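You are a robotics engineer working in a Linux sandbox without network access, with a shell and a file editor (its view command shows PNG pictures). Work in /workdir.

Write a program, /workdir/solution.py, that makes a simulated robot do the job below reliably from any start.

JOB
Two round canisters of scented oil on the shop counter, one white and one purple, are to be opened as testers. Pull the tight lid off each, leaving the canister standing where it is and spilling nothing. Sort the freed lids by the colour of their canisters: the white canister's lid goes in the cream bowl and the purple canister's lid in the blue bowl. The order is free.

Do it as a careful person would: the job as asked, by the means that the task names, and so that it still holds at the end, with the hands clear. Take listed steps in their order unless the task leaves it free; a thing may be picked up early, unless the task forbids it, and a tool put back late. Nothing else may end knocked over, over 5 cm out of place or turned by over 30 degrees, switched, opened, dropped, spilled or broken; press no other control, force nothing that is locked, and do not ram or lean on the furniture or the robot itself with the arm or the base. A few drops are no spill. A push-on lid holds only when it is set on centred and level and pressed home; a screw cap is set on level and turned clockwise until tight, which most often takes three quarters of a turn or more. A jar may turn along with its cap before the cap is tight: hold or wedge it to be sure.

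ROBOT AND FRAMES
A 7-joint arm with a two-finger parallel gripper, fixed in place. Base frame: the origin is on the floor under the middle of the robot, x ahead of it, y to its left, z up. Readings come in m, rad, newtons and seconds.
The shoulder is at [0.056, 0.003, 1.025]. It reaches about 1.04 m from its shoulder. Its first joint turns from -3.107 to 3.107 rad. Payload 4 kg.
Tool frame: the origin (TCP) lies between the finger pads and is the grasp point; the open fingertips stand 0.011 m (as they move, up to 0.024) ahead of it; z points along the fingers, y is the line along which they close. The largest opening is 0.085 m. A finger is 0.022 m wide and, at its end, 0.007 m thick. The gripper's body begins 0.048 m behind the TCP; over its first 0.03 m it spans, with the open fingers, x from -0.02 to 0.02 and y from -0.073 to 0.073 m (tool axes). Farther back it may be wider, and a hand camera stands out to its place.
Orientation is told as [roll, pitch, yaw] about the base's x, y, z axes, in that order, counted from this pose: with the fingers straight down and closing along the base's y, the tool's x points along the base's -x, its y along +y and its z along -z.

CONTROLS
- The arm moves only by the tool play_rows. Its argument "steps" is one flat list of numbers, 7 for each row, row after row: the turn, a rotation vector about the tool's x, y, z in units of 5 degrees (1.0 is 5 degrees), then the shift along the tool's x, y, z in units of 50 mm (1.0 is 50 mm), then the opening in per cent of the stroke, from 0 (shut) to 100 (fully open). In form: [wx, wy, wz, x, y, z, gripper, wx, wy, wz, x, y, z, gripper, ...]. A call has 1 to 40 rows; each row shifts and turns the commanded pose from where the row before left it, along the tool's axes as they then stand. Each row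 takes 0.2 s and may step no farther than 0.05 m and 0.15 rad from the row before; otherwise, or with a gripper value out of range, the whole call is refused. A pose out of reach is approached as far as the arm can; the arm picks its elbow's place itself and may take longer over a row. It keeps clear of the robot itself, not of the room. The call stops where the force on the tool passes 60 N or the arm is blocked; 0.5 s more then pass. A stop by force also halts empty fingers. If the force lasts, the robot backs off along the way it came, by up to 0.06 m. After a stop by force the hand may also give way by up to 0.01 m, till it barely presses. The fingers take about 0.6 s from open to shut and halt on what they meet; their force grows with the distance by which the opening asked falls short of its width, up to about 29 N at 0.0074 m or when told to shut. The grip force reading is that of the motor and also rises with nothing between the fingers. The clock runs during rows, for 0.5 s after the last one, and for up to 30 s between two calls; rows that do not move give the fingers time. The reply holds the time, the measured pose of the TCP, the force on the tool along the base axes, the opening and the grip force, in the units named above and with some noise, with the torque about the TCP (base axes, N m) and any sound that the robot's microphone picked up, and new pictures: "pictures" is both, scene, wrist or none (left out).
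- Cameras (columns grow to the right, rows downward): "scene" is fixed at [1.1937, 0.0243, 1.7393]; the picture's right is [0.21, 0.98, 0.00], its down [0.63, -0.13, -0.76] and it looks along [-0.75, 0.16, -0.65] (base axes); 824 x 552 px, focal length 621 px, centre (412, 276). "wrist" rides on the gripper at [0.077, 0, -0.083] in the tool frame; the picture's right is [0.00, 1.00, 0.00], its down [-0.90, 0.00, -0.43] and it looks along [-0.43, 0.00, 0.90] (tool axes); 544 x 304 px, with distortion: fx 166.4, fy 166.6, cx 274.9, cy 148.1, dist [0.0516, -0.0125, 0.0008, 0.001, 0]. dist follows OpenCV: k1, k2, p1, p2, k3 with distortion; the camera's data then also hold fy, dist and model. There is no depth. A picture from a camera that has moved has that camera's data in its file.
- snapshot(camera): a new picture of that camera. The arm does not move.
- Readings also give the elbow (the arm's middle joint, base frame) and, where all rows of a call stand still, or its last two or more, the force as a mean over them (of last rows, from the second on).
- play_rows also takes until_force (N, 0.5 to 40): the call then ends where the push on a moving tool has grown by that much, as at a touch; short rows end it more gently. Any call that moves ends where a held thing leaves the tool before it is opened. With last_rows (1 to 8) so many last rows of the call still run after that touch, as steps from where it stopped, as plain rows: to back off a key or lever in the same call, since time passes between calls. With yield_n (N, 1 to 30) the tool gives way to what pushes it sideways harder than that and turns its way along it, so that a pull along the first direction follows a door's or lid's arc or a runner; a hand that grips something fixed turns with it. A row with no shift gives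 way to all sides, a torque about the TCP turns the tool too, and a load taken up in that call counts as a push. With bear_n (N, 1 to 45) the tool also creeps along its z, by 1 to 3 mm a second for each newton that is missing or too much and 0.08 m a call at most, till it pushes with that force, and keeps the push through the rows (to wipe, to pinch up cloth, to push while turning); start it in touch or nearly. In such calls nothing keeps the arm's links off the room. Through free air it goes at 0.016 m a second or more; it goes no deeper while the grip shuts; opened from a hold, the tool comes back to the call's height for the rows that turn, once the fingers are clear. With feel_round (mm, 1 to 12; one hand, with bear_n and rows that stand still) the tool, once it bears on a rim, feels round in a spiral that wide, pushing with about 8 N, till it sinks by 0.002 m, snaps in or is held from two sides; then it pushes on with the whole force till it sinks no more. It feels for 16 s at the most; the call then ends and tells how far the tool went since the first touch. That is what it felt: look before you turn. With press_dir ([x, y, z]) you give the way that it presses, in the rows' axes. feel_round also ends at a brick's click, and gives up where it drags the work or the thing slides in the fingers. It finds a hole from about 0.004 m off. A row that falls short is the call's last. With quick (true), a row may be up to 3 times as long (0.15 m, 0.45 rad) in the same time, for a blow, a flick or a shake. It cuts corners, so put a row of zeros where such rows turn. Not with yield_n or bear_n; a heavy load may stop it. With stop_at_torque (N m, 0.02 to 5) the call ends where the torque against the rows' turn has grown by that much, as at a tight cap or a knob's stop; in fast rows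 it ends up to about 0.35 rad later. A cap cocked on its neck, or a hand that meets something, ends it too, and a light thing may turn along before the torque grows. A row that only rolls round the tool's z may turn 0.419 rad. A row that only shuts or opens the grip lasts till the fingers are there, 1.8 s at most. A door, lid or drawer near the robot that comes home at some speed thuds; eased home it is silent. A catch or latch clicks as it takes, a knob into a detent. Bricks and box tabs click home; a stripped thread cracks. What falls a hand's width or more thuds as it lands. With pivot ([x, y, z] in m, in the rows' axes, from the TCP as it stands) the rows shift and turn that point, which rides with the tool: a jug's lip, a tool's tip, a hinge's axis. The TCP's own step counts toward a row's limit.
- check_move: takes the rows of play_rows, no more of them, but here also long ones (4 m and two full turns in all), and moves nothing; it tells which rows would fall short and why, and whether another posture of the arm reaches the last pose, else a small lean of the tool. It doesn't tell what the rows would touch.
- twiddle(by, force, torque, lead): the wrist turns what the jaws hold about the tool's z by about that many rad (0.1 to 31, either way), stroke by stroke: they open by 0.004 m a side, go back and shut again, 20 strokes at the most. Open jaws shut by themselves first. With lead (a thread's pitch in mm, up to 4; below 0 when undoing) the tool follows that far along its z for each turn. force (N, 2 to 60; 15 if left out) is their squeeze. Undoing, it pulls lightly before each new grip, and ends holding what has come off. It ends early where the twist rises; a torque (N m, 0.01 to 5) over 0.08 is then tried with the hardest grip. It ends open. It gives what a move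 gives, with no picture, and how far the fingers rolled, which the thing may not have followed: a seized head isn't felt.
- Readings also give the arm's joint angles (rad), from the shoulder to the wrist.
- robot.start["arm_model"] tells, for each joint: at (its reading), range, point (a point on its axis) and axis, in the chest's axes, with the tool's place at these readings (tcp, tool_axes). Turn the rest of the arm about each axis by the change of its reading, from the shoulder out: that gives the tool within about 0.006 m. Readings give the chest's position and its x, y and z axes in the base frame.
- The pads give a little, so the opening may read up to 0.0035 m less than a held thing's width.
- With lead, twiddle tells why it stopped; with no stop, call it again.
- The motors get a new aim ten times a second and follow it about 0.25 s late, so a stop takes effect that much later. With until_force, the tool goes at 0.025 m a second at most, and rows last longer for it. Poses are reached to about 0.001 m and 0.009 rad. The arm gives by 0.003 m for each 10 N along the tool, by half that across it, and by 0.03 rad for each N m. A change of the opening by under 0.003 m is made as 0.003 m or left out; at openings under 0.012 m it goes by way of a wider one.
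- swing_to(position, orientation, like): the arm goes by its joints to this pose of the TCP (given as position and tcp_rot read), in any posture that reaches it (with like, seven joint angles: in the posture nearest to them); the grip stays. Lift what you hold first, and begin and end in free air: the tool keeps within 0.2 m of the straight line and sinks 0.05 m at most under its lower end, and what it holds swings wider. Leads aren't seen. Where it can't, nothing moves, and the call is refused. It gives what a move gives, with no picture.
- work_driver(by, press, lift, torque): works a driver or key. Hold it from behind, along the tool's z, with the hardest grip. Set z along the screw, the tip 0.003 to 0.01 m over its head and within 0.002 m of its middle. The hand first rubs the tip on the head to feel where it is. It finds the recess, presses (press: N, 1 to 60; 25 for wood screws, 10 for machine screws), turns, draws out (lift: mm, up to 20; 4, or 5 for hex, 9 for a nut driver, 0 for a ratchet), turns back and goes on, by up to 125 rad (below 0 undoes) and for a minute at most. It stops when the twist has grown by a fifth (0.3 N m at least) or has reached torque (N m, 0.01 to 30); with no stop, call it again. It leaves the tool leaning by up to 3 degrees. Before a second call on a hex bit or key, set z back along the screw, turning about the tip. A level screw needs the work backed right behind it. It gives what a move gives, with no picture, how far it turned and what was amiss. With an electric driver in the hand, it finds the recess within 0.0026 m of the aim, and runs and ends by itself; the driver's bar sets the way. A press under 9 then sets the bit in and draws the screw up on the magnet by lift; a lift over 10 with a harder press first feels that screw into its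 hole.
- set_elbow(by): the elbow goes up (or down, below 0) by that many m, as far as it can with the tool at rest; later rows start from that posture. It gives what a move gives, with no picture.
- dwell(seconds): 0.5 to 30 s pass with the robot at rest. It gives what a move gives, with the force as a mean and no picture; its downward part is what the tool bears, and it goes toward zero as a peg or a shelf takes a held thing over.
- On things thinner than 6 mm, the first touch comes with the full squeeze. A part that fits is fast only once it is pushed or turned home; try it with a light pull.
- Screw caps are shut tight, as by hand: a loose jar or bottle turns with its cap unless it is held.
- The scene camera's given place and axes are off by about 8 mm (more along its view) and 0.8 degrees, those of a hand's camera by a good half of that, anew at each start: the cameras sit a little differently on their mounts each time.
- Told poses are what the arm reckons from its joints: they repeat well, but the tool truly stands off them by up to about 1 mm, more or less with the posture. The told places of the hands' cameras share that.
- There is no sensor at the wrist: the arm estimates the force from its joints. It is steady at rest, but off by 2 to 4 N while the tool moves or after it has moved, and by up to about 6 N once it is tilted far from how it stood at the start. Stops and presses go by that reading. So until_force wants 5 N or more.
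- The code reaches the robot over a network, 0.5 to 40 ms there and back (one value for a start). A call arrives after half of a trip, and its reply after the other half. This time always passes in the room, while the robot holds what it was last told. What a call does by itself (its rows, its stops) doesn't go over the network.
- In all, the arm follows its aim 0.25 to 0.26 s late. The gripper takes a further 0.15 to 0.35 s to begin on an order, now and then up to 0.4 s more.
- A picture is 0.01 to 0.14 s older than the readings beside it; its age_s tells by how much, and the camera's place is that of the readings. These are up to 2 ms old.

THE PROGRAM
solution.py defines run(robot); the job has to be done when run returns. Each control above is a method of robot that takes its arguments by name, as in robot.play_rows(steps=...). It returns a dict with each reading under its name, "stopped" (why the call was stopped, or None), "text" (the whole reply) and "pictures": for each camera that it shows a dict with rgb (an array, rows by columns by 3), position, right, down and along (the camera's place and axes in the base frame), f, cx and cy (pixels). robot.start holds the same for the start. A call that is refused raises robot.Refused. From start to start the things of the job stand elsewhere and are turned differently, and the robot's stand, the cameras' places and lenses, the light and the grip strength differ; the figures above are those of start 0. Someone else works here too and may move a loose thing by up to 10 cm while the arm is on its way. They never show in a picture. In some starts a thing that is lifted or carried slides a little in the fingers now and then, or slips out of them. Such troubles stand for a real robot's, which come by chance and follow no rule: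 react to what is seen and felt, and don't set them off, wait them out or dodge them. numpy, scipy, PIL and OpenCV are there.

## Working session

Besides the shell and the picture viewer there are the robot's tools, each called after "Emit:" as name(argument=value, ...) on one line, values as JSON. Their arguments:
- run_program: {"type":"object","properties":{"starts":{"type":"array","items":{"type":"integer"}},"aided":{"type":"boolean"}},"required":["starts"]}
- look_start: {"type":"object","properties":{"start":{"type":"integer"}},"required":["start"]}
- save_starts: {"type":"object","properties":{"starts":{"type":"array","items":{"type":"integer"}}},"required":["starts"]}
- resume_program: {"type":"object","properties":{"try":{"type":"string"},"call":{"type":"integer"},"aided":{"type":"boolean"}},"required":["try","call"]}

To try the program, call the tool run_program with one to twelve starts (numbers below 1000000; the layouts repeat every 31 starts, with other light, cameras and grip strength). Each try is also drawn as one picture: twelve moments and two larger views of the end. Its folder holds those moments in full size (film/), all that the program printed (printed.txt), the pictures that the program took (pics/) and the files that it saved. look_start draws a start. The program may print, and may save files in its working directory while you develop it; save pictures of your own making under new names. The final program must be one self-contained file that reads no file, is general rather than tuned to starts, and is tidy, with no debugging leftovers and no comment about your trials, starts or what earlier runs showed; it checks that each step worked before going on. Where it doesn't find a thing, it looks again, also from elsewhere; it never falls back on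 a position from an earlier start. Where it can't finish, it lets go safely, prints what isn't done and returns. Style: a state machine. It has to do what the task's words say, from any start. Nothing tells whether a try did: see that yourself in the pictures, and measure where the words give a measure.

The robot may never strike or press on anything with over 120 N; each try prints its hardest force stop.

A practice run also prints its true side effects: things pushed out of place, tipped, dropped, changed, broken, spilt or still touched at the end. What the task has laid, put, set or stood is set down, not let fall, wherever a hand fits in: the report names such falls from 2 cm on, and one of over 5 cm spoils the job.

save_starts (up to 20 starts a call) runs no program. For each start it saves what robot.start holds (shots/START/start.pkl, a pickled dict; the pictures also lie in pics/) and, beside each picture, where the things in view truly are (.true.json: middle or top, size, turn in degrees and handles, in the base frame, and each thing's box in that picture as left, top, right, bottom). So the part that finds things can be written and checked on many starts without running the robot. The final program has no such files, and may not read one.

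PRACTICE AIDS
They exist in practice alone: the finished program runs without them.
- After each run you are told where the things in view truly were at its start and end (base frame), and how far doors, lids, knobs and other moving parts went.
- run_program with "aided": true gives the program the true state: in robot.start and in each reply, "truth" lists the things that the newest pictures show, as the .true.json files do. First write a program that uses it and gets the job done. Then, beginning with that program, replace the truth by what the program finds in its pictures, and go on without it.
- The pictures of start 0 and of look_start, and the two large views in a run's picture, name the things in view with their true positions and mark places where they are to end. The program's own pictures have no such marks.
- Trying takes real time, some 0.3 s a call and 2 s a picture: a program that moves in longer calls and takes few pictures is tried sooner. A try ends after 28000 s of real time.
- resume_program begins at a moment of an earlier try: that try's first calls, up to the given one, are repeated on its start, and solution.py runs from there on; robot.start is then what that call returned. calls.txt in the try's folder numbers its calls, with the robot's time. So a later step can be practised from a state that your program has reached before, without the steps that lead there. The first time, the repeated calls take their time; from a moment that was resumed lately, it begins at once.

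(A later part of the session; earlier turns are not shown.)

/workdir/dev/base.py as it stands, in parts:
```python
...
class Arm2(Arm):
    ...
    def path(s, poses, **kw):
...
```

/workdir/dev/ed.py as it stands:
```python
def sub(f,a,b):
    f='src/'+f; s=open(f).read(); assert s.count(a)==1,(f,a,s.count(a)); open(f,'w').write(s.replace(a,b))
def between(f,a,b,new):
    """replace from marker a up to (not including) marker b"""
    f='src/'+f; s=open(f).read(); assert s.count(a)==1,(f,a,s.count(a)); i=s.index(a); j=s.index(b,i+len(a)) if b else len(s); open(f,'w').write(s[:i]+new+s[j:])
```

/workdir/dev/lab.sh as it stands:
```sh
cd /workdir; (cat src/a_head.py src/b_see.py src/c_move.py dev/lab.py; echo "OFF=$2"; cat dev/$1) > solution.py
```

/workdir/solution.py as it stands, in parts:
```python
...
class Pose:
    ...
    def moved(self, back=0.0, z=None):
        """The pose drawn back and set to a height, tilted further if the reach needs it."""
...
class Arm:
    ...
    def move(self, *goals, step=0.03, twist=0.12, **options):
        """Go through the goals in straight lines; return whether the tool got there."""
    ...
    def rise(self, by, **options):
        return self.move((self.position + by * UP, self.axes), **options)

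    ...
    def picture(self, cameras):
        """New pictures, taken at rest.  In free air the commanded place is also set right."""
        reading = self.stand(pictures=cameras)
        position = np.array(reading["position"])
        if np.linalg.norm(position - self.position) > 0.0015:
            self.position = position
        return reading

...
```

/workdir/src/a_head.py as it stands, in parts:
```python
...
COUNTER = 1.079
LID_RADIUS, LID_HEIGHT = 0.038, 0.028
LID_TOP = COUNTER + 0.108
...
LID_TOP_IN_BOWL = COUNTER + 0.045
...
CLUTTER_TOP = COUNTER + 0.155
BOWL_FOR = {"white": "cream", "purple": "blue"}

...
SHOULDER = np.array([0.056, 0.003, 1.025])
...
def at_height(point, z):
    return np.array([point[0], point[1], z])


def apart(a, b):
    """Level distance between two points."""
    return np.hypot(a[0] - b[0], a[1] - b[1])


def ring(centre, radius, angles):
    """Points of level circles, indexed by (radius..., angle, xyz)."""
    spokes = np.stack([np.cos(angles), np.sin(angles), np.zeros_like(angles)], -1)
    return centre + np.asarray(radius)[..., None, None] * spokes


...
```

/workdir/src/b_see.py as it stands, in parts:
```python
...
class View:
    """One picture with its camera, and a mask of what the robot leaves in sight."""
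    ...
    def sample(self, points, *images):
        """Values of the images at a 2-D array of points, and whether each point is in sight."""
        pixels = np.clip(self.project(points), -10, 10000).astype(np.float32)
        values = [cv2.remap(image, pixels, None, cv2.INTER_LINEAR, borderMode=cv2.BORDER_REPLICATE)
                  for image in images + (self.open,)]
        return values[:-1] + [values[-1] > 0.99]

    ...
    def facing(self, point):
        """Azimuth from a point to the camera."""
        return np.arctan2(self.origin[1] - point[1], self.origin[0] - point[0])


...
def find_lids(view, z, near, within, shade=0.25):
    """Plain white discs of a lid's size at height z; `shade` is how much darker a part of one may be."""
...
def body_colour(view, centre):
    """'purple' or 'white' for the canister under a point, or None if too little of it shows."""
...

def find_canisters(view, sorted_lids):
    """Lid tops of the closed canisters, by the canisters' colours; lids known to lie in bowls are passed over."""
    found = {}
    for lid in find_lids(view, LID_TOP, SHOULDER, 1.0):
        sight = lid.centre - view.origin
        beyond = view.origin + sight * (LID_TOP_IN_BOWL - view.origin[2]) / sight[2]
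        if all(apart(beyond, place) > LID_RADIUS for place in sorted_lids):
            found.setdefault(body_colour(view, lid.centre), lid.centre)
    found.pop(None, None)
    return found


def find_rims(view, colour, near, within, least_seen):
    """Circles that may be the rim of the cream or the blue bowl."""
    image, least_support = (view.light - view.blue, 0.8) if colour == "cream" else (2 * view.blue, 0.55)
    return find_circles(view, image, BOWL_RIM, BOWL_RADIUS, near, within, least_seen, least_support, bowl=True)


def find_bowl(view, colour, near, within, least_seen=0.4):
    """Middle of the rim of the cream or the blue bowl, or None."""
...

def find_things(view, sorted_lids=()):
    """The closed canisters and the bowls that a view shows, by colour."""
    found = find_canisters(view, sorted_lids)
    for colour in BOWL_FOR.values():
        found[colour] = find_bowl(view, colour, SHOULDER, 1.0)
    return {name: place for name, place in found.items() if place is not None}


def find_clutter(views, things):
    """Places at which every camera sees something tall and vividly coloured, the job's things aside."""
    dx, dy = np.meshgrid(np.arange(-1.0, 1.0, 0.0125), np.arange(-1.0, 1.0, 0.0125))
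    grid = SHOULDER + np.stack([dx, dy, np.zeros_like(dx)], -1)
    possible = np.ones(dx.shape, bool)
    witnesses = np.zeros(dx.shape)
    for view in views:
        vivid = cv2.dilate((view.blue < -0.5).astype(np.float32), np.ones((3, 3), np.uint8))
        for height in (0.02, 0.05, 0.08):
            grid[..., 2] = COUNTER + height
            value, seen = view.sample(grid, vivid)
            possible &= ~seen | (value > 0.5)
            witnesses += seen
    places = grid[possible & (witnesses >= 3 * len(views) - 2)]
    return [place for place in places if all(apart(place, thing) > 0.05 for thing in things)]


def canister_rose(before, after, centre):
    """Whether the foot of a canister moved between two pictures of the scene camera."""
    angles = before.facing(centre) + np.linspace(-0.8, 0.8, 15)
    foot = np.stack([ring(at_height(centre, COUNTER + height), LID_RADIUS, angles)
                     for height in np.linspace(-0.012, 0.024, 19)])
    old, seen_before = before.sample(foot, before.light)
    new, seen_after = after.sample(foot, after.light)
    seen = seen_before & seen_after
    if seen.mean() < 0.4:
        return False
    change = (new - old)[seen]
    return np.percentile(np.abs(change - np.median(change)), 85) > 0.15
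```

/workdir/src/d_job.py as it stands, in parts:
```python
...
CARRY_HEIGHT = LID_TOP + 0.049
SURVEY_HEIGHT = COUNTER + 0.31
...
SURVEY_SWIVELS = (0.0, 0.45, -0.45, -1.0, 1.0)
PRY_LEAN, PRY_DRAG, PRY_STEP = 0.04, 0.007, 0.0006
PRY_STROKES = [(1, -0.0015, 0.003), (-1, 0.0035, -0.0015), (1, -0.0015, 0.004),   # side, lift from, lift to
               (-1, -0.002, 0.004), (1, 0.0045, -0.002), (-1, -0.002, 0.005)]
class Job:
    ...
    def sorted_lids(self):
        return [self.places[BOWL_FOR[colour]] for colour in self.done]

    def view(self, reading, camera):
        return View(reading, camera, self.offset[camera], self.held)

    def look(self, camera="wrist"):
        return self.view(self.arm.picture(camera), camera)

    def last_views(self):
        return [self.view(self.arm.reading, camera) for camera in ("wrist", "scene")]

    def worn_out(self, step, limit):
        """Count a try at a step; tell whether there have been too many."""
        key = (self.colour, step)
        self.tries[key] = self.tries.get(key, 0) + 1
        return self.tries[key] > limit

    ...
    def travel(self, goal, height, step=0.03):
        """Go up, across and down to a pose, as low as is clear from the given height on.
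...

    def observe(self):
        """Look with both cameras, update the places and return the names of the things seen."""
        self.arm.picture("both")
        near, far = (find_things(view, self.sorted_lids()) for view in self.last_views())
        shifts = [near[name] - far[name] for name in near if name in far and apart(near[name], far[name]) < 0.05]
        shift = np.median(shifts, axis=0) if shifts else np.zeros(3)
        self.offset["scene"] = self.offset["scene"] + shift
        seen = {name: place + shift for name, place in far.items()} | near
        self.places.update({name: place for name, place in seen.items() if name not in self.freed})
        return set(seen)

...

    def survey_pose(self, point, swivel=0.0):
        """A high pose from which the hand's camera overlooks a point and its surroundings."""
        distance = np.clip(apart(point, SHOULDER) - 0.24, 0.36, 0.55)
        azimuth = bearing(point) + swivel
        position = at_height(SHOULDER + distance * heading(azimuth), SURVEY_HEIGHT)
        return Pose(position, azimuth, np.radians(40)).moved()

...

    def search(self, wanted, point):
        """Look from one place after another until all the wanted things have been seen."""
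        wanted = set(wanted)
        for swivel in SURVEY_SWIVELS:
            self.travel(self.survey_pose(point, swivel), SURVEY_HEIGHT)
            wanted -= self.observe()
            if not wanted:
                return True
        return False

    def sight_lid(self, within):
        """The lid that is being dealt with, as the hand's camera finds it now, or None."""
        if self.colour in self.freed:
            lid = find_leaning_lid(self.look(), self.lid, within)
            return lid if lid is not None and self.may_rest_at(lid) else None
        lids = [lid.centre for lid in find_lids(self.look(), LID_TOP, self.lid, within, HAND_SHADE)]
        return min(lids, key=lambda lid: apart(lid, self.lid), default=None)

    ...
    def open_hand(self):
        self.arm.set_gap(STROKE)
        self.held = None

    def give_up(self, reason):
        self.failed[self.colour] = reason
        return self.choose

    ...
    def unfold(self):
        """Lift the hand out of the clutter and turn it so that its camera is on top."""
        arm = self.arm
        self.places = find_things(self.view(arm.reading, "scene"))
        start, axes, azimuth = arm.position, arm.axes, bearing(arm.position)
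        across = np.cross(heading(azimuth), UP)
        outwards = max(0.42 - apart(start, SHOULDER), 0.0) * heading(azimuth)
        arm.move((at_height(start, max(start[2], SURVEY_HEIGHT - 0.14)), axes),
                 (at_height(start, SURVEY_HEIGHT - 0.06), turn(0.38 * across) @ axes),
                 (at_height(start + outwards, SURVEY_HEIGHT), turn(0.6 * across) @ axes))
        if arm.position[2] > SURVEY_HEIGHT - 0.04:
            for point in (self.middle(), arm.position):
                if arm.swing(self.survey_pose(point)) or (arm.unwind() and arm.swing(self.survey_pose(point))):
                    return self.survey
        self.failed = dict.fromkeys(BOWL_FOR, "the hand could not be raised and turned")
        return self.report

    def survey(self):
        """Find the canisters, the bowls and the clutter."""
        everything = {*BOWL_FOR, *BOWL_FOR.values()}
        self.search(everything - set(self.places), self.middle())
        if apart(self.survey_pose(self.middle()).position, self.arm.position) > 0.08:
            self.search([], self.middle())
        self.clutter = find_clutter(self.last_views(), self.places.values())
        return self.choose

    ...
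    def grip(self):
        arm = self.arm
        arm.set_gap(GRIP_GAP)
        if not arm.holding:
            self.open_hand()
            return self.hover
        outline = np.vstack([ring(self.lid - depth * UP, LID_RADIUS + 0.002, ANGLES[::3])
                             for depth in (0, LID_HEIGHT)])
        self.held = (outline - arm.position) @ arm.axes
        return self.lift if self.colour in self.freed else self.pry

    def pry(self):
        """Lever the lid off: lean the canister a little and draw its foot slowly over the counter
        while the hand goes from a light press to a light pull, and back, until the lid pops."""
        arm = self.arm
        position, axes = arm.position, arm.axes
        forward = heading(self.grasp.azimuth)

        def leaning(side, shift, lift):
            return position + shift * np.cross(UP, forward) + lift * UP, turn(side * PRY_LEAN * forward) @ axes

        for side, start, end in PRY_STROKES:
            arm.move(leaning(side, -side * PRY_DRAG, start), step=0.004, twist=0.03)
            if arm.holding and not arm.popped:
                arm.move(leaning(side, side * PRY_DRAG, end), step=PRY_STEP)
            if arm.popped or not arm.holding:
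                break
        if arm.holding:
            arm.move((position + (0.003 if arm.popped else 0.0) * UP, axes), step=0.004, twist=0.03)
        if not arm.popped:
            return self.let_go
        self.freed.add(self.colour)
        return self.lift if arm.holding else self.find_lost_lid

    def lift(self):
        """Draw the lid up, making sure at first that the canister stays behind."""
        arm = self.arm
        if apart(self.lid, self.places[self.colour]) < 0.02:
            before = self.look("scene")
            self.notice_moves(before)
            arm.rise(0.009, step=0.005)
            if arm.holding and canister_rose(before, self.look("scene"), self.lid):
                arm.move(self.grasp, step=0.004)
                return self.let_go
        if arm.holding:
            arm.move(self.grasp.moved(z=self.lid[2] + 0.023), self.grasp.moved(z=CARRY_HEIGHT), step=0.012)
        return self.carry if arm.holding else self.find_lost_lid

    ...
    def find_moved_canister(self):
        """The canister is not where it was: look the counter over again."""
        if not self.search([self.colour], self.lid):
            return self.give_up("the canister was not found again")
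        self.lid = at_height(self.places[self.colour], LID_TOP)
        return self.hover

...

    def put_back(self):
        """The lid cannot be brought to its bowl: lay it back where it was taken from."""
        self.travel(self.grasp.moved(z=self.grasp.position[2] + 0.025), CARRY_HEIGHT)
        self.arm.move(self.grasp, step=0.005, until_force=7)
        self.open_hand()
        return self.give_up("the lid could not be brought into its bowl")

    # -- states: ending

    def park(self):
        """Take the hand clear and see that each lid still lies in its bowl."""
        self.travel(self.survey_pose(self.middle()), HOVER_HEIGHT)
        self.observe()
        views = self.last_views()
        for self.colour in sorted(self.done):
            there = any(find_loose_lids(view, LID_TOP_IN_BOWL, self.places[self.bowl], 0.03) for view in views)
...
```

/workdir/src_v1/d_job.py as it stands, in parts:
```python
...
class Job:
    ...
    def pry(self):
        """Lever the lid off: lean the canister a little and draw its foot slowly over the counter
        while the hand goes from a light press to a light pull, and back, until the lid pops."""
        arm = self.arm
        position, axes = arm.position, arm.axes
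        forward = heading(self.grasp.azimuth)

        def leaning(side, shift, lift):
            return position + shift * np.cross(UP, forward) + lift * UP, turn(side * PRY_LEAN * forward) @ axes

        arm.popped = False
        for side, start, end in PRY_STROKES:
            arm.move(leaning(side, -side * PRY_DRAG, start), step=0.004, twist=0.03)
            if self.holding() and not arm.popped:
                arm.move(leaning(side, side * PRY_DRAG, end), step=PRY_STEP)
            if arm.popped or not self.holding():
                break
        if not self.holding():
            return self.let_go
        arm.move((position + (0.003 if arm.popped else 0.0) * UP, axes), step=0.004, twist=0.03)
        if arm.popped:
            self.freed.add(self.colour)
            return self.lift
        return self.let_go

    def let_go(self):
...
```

```bash
cd /workdir && python3 - <<'E'
import sys; sys.path.insert(0,'dev')
from ed import *
between('b_see.py','def canister_rose',None,'''def canister_rose(before, after, centre, lift):
    """Whether the edges on a canister's wall and foot went up by `lift` between two pictures, or stayed."""
    step = 0.0015
    rows = round(lift / step)
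    angles = before.facing(centre) + np.linspace(-1.2, 1.2, 41)
    wall = np.stack([ring(at_height(centre, COUNTER + height), LID_RADIUS, angles)
                     for height in np.arange(-0.015, 0.075, step)])
    (old, seen_before), (new, seen_after) = (view.sample(wall, view.light) for view in (before, after))
    old, new = (np.gradient(cv2.GaussianBlur(light, (0, 0), 1.0), axis=0) for light in (old, new))
    seen, old = seen_before & seen_after, old[:-rows]
    edges = seen[:-rows] & seen[rows:] & (np.abs(old) > 0.008)
    if_stayed, if_rose = (np.abs(part - old)[edges] / np.abs(old[edges]) for part in (new[:-rows], new[rows:]))
    stayed = np.sum((if_stayed < 0.5) & (if_rose > if_stayed + 0.3))
    rose = np.sum((if_rose < 0.5) & (if_stayed > if_rose + 0.3))
    return rose > max(0.3 * stayed, 100)
''')
between('b_see.py','def find_canisters','def find_rims','''def find_canisters(view, known, sorted_lids):
    """Lid tops of the closed canisters, by the canisters' colours; lids that lie in bowls are passed over."""
    found = {}
    for lid in find_lids(view, LID_TOP, SHOULDER, 1.0):
        colour, sight = body_colour(view, lid.centre), lid.centre - view.origin
        beyond = view.origin + sight * (LID_TOP_IN_BOWL - view.origin[2]) / sight[2]
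        if (colour is not None and apart(lid.centre, known.get(colour, lid.centre)) < MOST_SHIFT
                and all(apart(beyond, place) > LID_RADIUS for place in sorted_lids)):
            found.setdefault(colour, lid.centre)
    return found


''')
between('b_see.py','def find_things','def find_clutter','''def find_things(view, known, sorted_lids=()):
    """The closed canisters and the bowls in a view, by colour.  Those with a known place are looked for near it."""
    found = find_canisters(view, known, sorted_lids)
    for colour in BOWL_FOR.values():
        near, within = (known[colour], MOST_SHIFT) if colour in known else (SHOULDER, 1.0)
        if (place := find_bowl(view, colour, near, within)) is not None:
            found[colour] = place
    return found


''')
sub('a_head.py','''BOWL_FOR = ''','''MOST_SHIFT = 0.16      # how far from its known place a thing is looked for
MOST_SPREAD = 0.6      # how far from the others a thing of the job may stand
BOWL_FOR = ''')

between('d_job.py','    def observe(self):','    def survey_pose','''    def observe(self, known):
        """Look with both cameras, update the places and return the names of the things seen."""
        self.arm.picture("both")
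        near, far = (find_things(view, known, self.sorted_lids()) for view in self.last_views())
        shifts = [near[name] - far[name] for name in near if name in far and apart(near[name], far[name]) < 0.05]
        shift = np.median(shifts, axis=0) if shifts else np.zeros(3)
        self.offset["scene"] = self.offset["scene"] + shift
        seen = {name: place + shift for name, place in far.items()} | near
        self.settle(seen)
        return set(seen) & set(self.places)

    def settle(self, seen):
        """Take over the places seen, but none that is far from all the rest."""
        places = self.places | {name: place for name, place in seen.items() if name not in self.freed}
        middle = np.median(list(places.values()) or [SHOULDER], axis=0)
        self.places = {name: place for name, place in places.items() if apart(place, middle) < MOST_SPREAD}

    def notice_moves(self, view):
        """Take over the places of the things that a view shows shifted to a spot that was free."""
        for name, place in find_things(view, self.places, self.sorted_lids()).items():
            room = {other: apart(place, old) for other, old in self.places.items()}
            if room.pop(name, 0) > 0.025 and min(room.values()) > 0.06:
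                self.settle({name: place})

''')
between('d_job.py','    def search(self','    def sight_lid','''    def search(self, wanted, point, known):
        """Look from one place after another until all the wanted things have been seen."""
        wanted = set(wanted)
        for swivel in SURVEY_SWIVELS:
            self.travel(self.survey_pose(point, swivel), SURVEY_HEIGHT)
            wanted -= self.observe(known)
            if not wanted:
                return True
        return False

''')
sub('d_job.py','self.places = find_things(self.view(arm.reading, "scene"))','self.settle(find_things(self.view(arm.reading, "scene"), {}))')
sub('d_job.py','self.search(everything - set(self.places), self.middle())','self.search(everything - set(self.places), self.middle(), {})')
sub('d_job.py','self.search([], self.middle())','self.search([], self.middle(), self.places)')
sub('d_job.py','self.search([self.colour], self.lid)','self.search([self.colour], self.lid, self.places)')
s=open('src/d_job.py').read().replace('self.observe()','self.observe(self.places)'); open('src/d_job.py','w').write(s)

sub('d_job.py','''        if not arm.popped:
            return self.let_go
        self.freed.add(self.colour)
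        return self.lift''','''        if arm.popped:
            self.freed.add(self.colour)
        if self.colour not in self.freed:
            return self.let_go
        return self.lift''')
sub('d_job.py','''            arm.rise(0.009, step=0.005)
            if arm.holding and canister_rose(before, self.look("scene"), self.lid):
                arm.move(self.grasp, step=0.004)
                return self.let_go
''','''            arm.rise(TRIAL_LIFT, step=0.005)
            if arm.holding and canister_rose(before, self.look("scene"), self.lid, TRIAL_LIFT):
                arm.move(self.grasp, step=0.004)
                arm.popped = False
                return self.let_go if self.worn_out("pry", 3) else self.pry
''')
sub('d_job.py','PRY_LEAN, PRY_DRAG','TRIAL_LIFT = 0.009\nPRY_LEAN, PRY_DRAG') if False else None
sub('d_job.py','\nPRY_LEAN, PRY_DRAG, PRY_STEP =','\nTRIAL_LIFT = 0.009\nPRY_LEAN, PRY_DRAG, PRY_STEP =')
sub('d_job.py','''        self.open_hand()
        self.arm.popped = False
        self.freed.discard(self.colour)
        self.lid = at_height(self.lid, LID_TOP)
''','''        self.open_hand()
''')
between('d_job.py','    def put_back','    # -- states: ending','''    def put_back(self):
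        """The lid cannot be brought to its bowl: lay it back where it was taken from."""
        arm, reason = self.arm, "it could not be brought there"
        if self.travel(self.grasp.moved(z=self.grasp.position[2] + 0.025), CARRY_HEIGHT):
            arm.move(self.grasp, step=0.005, until_force=7)
        if not arm.holding or np.linalg.norm(arm.position - self.grasp.position) < 0.02:
            self.open_hand()
            return self.give_up(reason)
        if not self.worn_out("put back", 2):
            return self.put_back
        self.failed |= {colour: "the hand is not free" for colour in BOWL_FOR if colour not in self.done}
        self.failed[self.colour] = reason + ", and it is still held for want of a safe place to lay it"
        return self.report

''')
E
sh dev/build.sh dev; python3 - <<'E'
import sys,pickle; sys.path.insert(0,'/workdir')
from solution import *
P=pickle.load(open('/workdir/rose.pkl','rb'))
R=[(p['up'],bool(canister_rose(*[View(l,'scene',l['off']['scene'],l['held']) for l in(p['a'],p['b'])],p['lid'],TRIAL_LIFT))) for p in P]
from collections import Counter; print(Counter(R))
E
cat src/d_job.py | sed -n 1,175p; cat dev/t_scene.py
```

```text
Counter({(False, False): 84, (True, True): 9})


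# ---------------------------------------------------------------- the job

GRIP_OVER_TOP = 0.002                   # only the fingertips hold the lid: more would wedge in a bowl
HOVER_HEIGHT = LID_TOP + 0.085
CARRY_HEIGHT = LID_TOP + 0.049
SURVEY_HEIGHT = COUNTER + 0.31
RELEASE_HEIGHT = BOWL_RIM + 0.0115
RELEASE_GAP = 2 * LID_RADIUS + 0.0036
GRIP_GAP = 2 * LID_RADIUS - 0.005       # shutting fully would strike the brittle lid at full speed
LEAST_TILT = np.radians(22)
SURVEY_SWIVELS = (0.0, 0.45, -0.45, -1.0, 1.0)
TRIAL_LIFT = 0.009
PRY_LEAN, PRY_DRAG, PRY_STEP = 0.04, 0.007, 0.0006
PRY_STROKES = [(1, -0.0015, 0.003), (-1, 0.0035, -0.0015), (1, -0.0015, 0.004),   # side, lift from, lift to
               (-1, -0.002, 0.004), (1, 0.0045, -0.002), (-1, -0.002, 0.005)]


class Job:
    """The state machine: each state is a method that returns the next state.

    unfold > survey > choose, then for each canister
    hover (> calibrate) > reach > grip > pry > lift > carry > set_down > release > check > choose,
    and at last park > report.  The other states mend what has gone wrong on that way.
    """

    def __init__(self, robot):
        self.arm = Arm(robot)
        self.offset = {"wrist": np.zeros(3), "scene": np.zeros(3)}
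        self.calibrated = False
        self.places = {}            # canisters and bowls, by colour
        self.clutter = []
        self.freed = set()          # colours of the canisters whose lids have come off
        self.done = set()
        self.failed = {}
        self.tries = {}
        self.misses = []            # places where a lid was looked for from close by in vain
        self.colour = None          # the canister being dealt with
        self.lid = None             # middle of its lid's top
        self.grasp = None           # pose at which the lid is taken
        self.drop = None            # pose at which it is let go
        self.held = None            # outline of the lid in the hand, in the tool frame

    def run(self):
        state = self.unfold
        while state is not None:
            state = state()

    # -- helpers

    @property
    def bowl(self):
        return BOWL_FOR[self.colour]

    def sorted_lids(self):
        return [self.places[BOWL_FOR[colour]] for colour in self.done]

    def view(self, reading, camera):
        return View(reading, camera, self.offset[camera], self.held)

    def look(self, camera="wrist"):
        return self.view(self.arm.picture(camera), camera)

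    def last_views(self):
        return [self.view(self.arm.reading, camera) for camera in ("wrist", "scene")]

    def worn_out(self, step, limit):
        """Count a try at a step; tell whether there have been too many."""
        key = (self.colour, step)
        self.tries[key] = self.tries.get(key, 0) + 1
        return self.tries[key] > limit

    def obstacles(self, but_at=None):
        """The counter and the things on it, except for a thing that stands at the given point."""
        rows = [[*place[:2], 0.01, CLUTTER_TOP] for place in self.clutter]
        rows.append([*self.arm.position[:2], 2.0, COUNTER - 0.015])
        for name, place in self.places.items():
            if but_at is None or apart(place, but_at) > 0.03:
                rows.append([*place[:2], LID_RADIUS, LID_TOP] if name in BOWL_FOR
                            else [*place[:2], BOWL_RADIUS, BOWL_RIM])
        return np.array(rows)

    def travel(self, goal, height, step=0.03):
        """Go up, across and down to a pose, as low as is clear from the given height on.
        Where the joints do not allow that, swing there high over everything."""
        arm, obstacles = self.arm, self.obstacles()
        for extra in (0.0, 0.03, 0.06, 0.09):
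            ends = [pose.moved(z=max(pose.position[2], height + extra)) for pose in (arm.pose, goal)]
            across = between(*[(pose.position, pose.axes) for pose in ends], 0.025, 0.15)
            if min(clearance(*point, obstacles, self.held) for point in across) > 0.012:
                break
        if arm.can_move(*ends, goal) and arm.move(*ends, goal, step=step) and not arm.wound_up:
            return True
        if self.held is not None and not arm.holding:
            return False
        arm.move(arm.pose.moved(z=SURVEY_HEIGHT))
        return (arm.position[2] > HOVER_HEIGHT and arm.swing(goal.moved(z=SURVEY_HEIGHT))
                and arm.move(ends[1], goal, step=step))

    def observe(self, known):
        """Look with both cameras, update the places and return the names of the things seen."""
        self.arm.picture("both")
        near, far = (find_things(view, known, self.sorted_lids()) for view in self.last_views())
        shifts = [near[name] - far[name] for name in near if name in far and apart(near[name], far[name]) < 0.05]
        shift = np.median(shifts, axis=0) if shifts else np.zeros(3)
        self.offset["scene"] = self.offset["scene"] + shift
        seen = {name: place + shift for name, place in far.items()} | near
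        self.settle(seen)
        return set(seen) & set(self.places)

    def settle(self, seen):
        """Take over the places seen, but none that is far from all the rest."""
        places = self.places | {name: place for name, place in seen.items() if name not in self.freed}
        middle = np.median(list(places.values()) or [SHOULDER], axis=0)
        self.places = {name: place for name, place in places.items() if apart(place, middle) < MOST_SPREAD}

    def notice_moves(self, view):
        """Take over the places of the things that a view shows shifted to a spot that was free."""
        for name, place in find_things(view, self.places, self.sorted_lids()).items():
            room = {other: apart(place, old) for other, old in self.places.items()}
            if room.pop(name, 0) > 0.025 and min(room.values()) > 0.06:
                self.settle({name: place})

    def survey_pose(self, point, swivel=0.0):
        """A high pose from which the hand's camera overlooks a point and its surroundings."""
        distance = np.clip(apart(point, SHOULDER) - 0.24, 0.36, 0.55)
        azimuth = bearing(point) + swivel
        position = at_height(SHOULDER + distance * heading(azimuth), SURVEY_HEIGHT)
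        return Pose(position, azimuth, np.radians(40)).moved()

    def middle(self):
        return np.mean(list(self.places.values()) or [self.arm.position], axis=0)

    def search(self, wanted, point, known):
        """Look from one place after another until all the wanted things have been seen."""
        wanted = set(wanted)
        for swivel in SURVEY_SWIVELS:
            self.travel(self.survey_pose(point, swivel), SURVEY_HEIGHT)
            wanted -= self.observe(known)
            if not wanted:
                return True
        return False

    def sight_lid(self, within):
        """The lid that is being dealt with, as the hand's camera finds it now, or None."""
        if self.colour in self.freed:
            lid = find_leaning_lid(self.look(), self.lid, within)
            return lid if lid is not None and self.may_rest_at(lid) else None
        lids = [lid.centre for lid in find_lids(self.look(), LID_TOP, self.lid, within, HAND_SHADE)]
        return min(lids, key=lambda lid: apart(lid, self.lid), default=None)

    def stray_lid(self, view):
        """Where a view shows the freed lid: on its canister, in its bowl or elsewhere on the counter."""
        lids = [find_leaning_lid(view, at_height(self.places[self.colour], LID_TOP + 0.005), 0.04),
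                find_leaning_lid(view, at_height(self.places[self.bowl], BOWL_RIM), 0.05)]
        lids += [lid.centre for lid in find_loose_lids(view, LID_TOP_ON_COUNTER, SHOULDER, 1.0)]
        for lid in lids:
            if (lid is not None and sum(apart(lid, miss) < 0.03 for miss in self.misses) < 2
                    and all(apart(lid, other) > BOWL_RADIUS for other in self.sorted_lids())):
                return lid
        return None

    def may_rest_at(self, lid):
        """Whether the counter, a canister or a bowl is there to bear a lid."""
        return lid[2] < LID_TOP_ON_COUNTER + 0.015 or any(apart(lid, place) < 0.06 for place in self.places.values())

    def in_bowl(self, lid):
        return lid is not None and apart(lid, self.places[self.bowl]) < 0.025 and lid[2] < BOWL_RIM + 0.015

    def open_hand(self):
        self.arm.set_gap(STROKE)
        self.held = None

    def give_up(self, reason):
import sys,json,pickle,time,glob; sys.path.insert(0,'.')
from solution import *
np.set_printoptions(precision=3,suppress=True,linewidth=200)
def check(tag,d,cam,T,verbose):
    t0=time.time(); v=View(d,cam)
    can=[np.array(t['centre']) for t in T if t['name']=='lidded canister']; b=[np.array(t['centre']) for t in T if t['name']=='mixing bowl']
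    c=find_canisters(v,SHOULDER,1.0); B={k:find_bowl(v,k,SHOULDER,1.0) for k in ('cream','blue')}
    e=[None if x is None else ((x-y)[:2]*1000).round().astype(int).tolist() for x,y in zip([c.get('white'),c.get('purple'),B['cream'],B['blue']],can+b)]
    L=find_lids(v,LID_TOP,SHOULDER,1.0)
    C=[find_circles(v,im,BOWL_RIM,BOWL_RADIUS,SHOULDER,1.0,.4,.6,True) for im in (v.light-v.blue,2*v.blue)]
    print(tag,*e,'|',*['%.2f/%.1f'%(l.support,l.radius*1000) for l in L],*['| '+' '.join('%.2f/%.1f'%(l.support,l.radius*1000) for l in c) for c in C])
for f in sorted(glob.glob('shots/*/start.pkl'),key=lambda f:int(f.split('/')[1])):
    s=f.split('/')[1]
    if len(sys.argv)>1 and int(s)<int(sys.argv[1]): continue
    check(s,pickle.load(open(f,'rb')),'scene',json.load(open(f'shots/{s}/pics/000_scene.true.json'))['things'],0)
```

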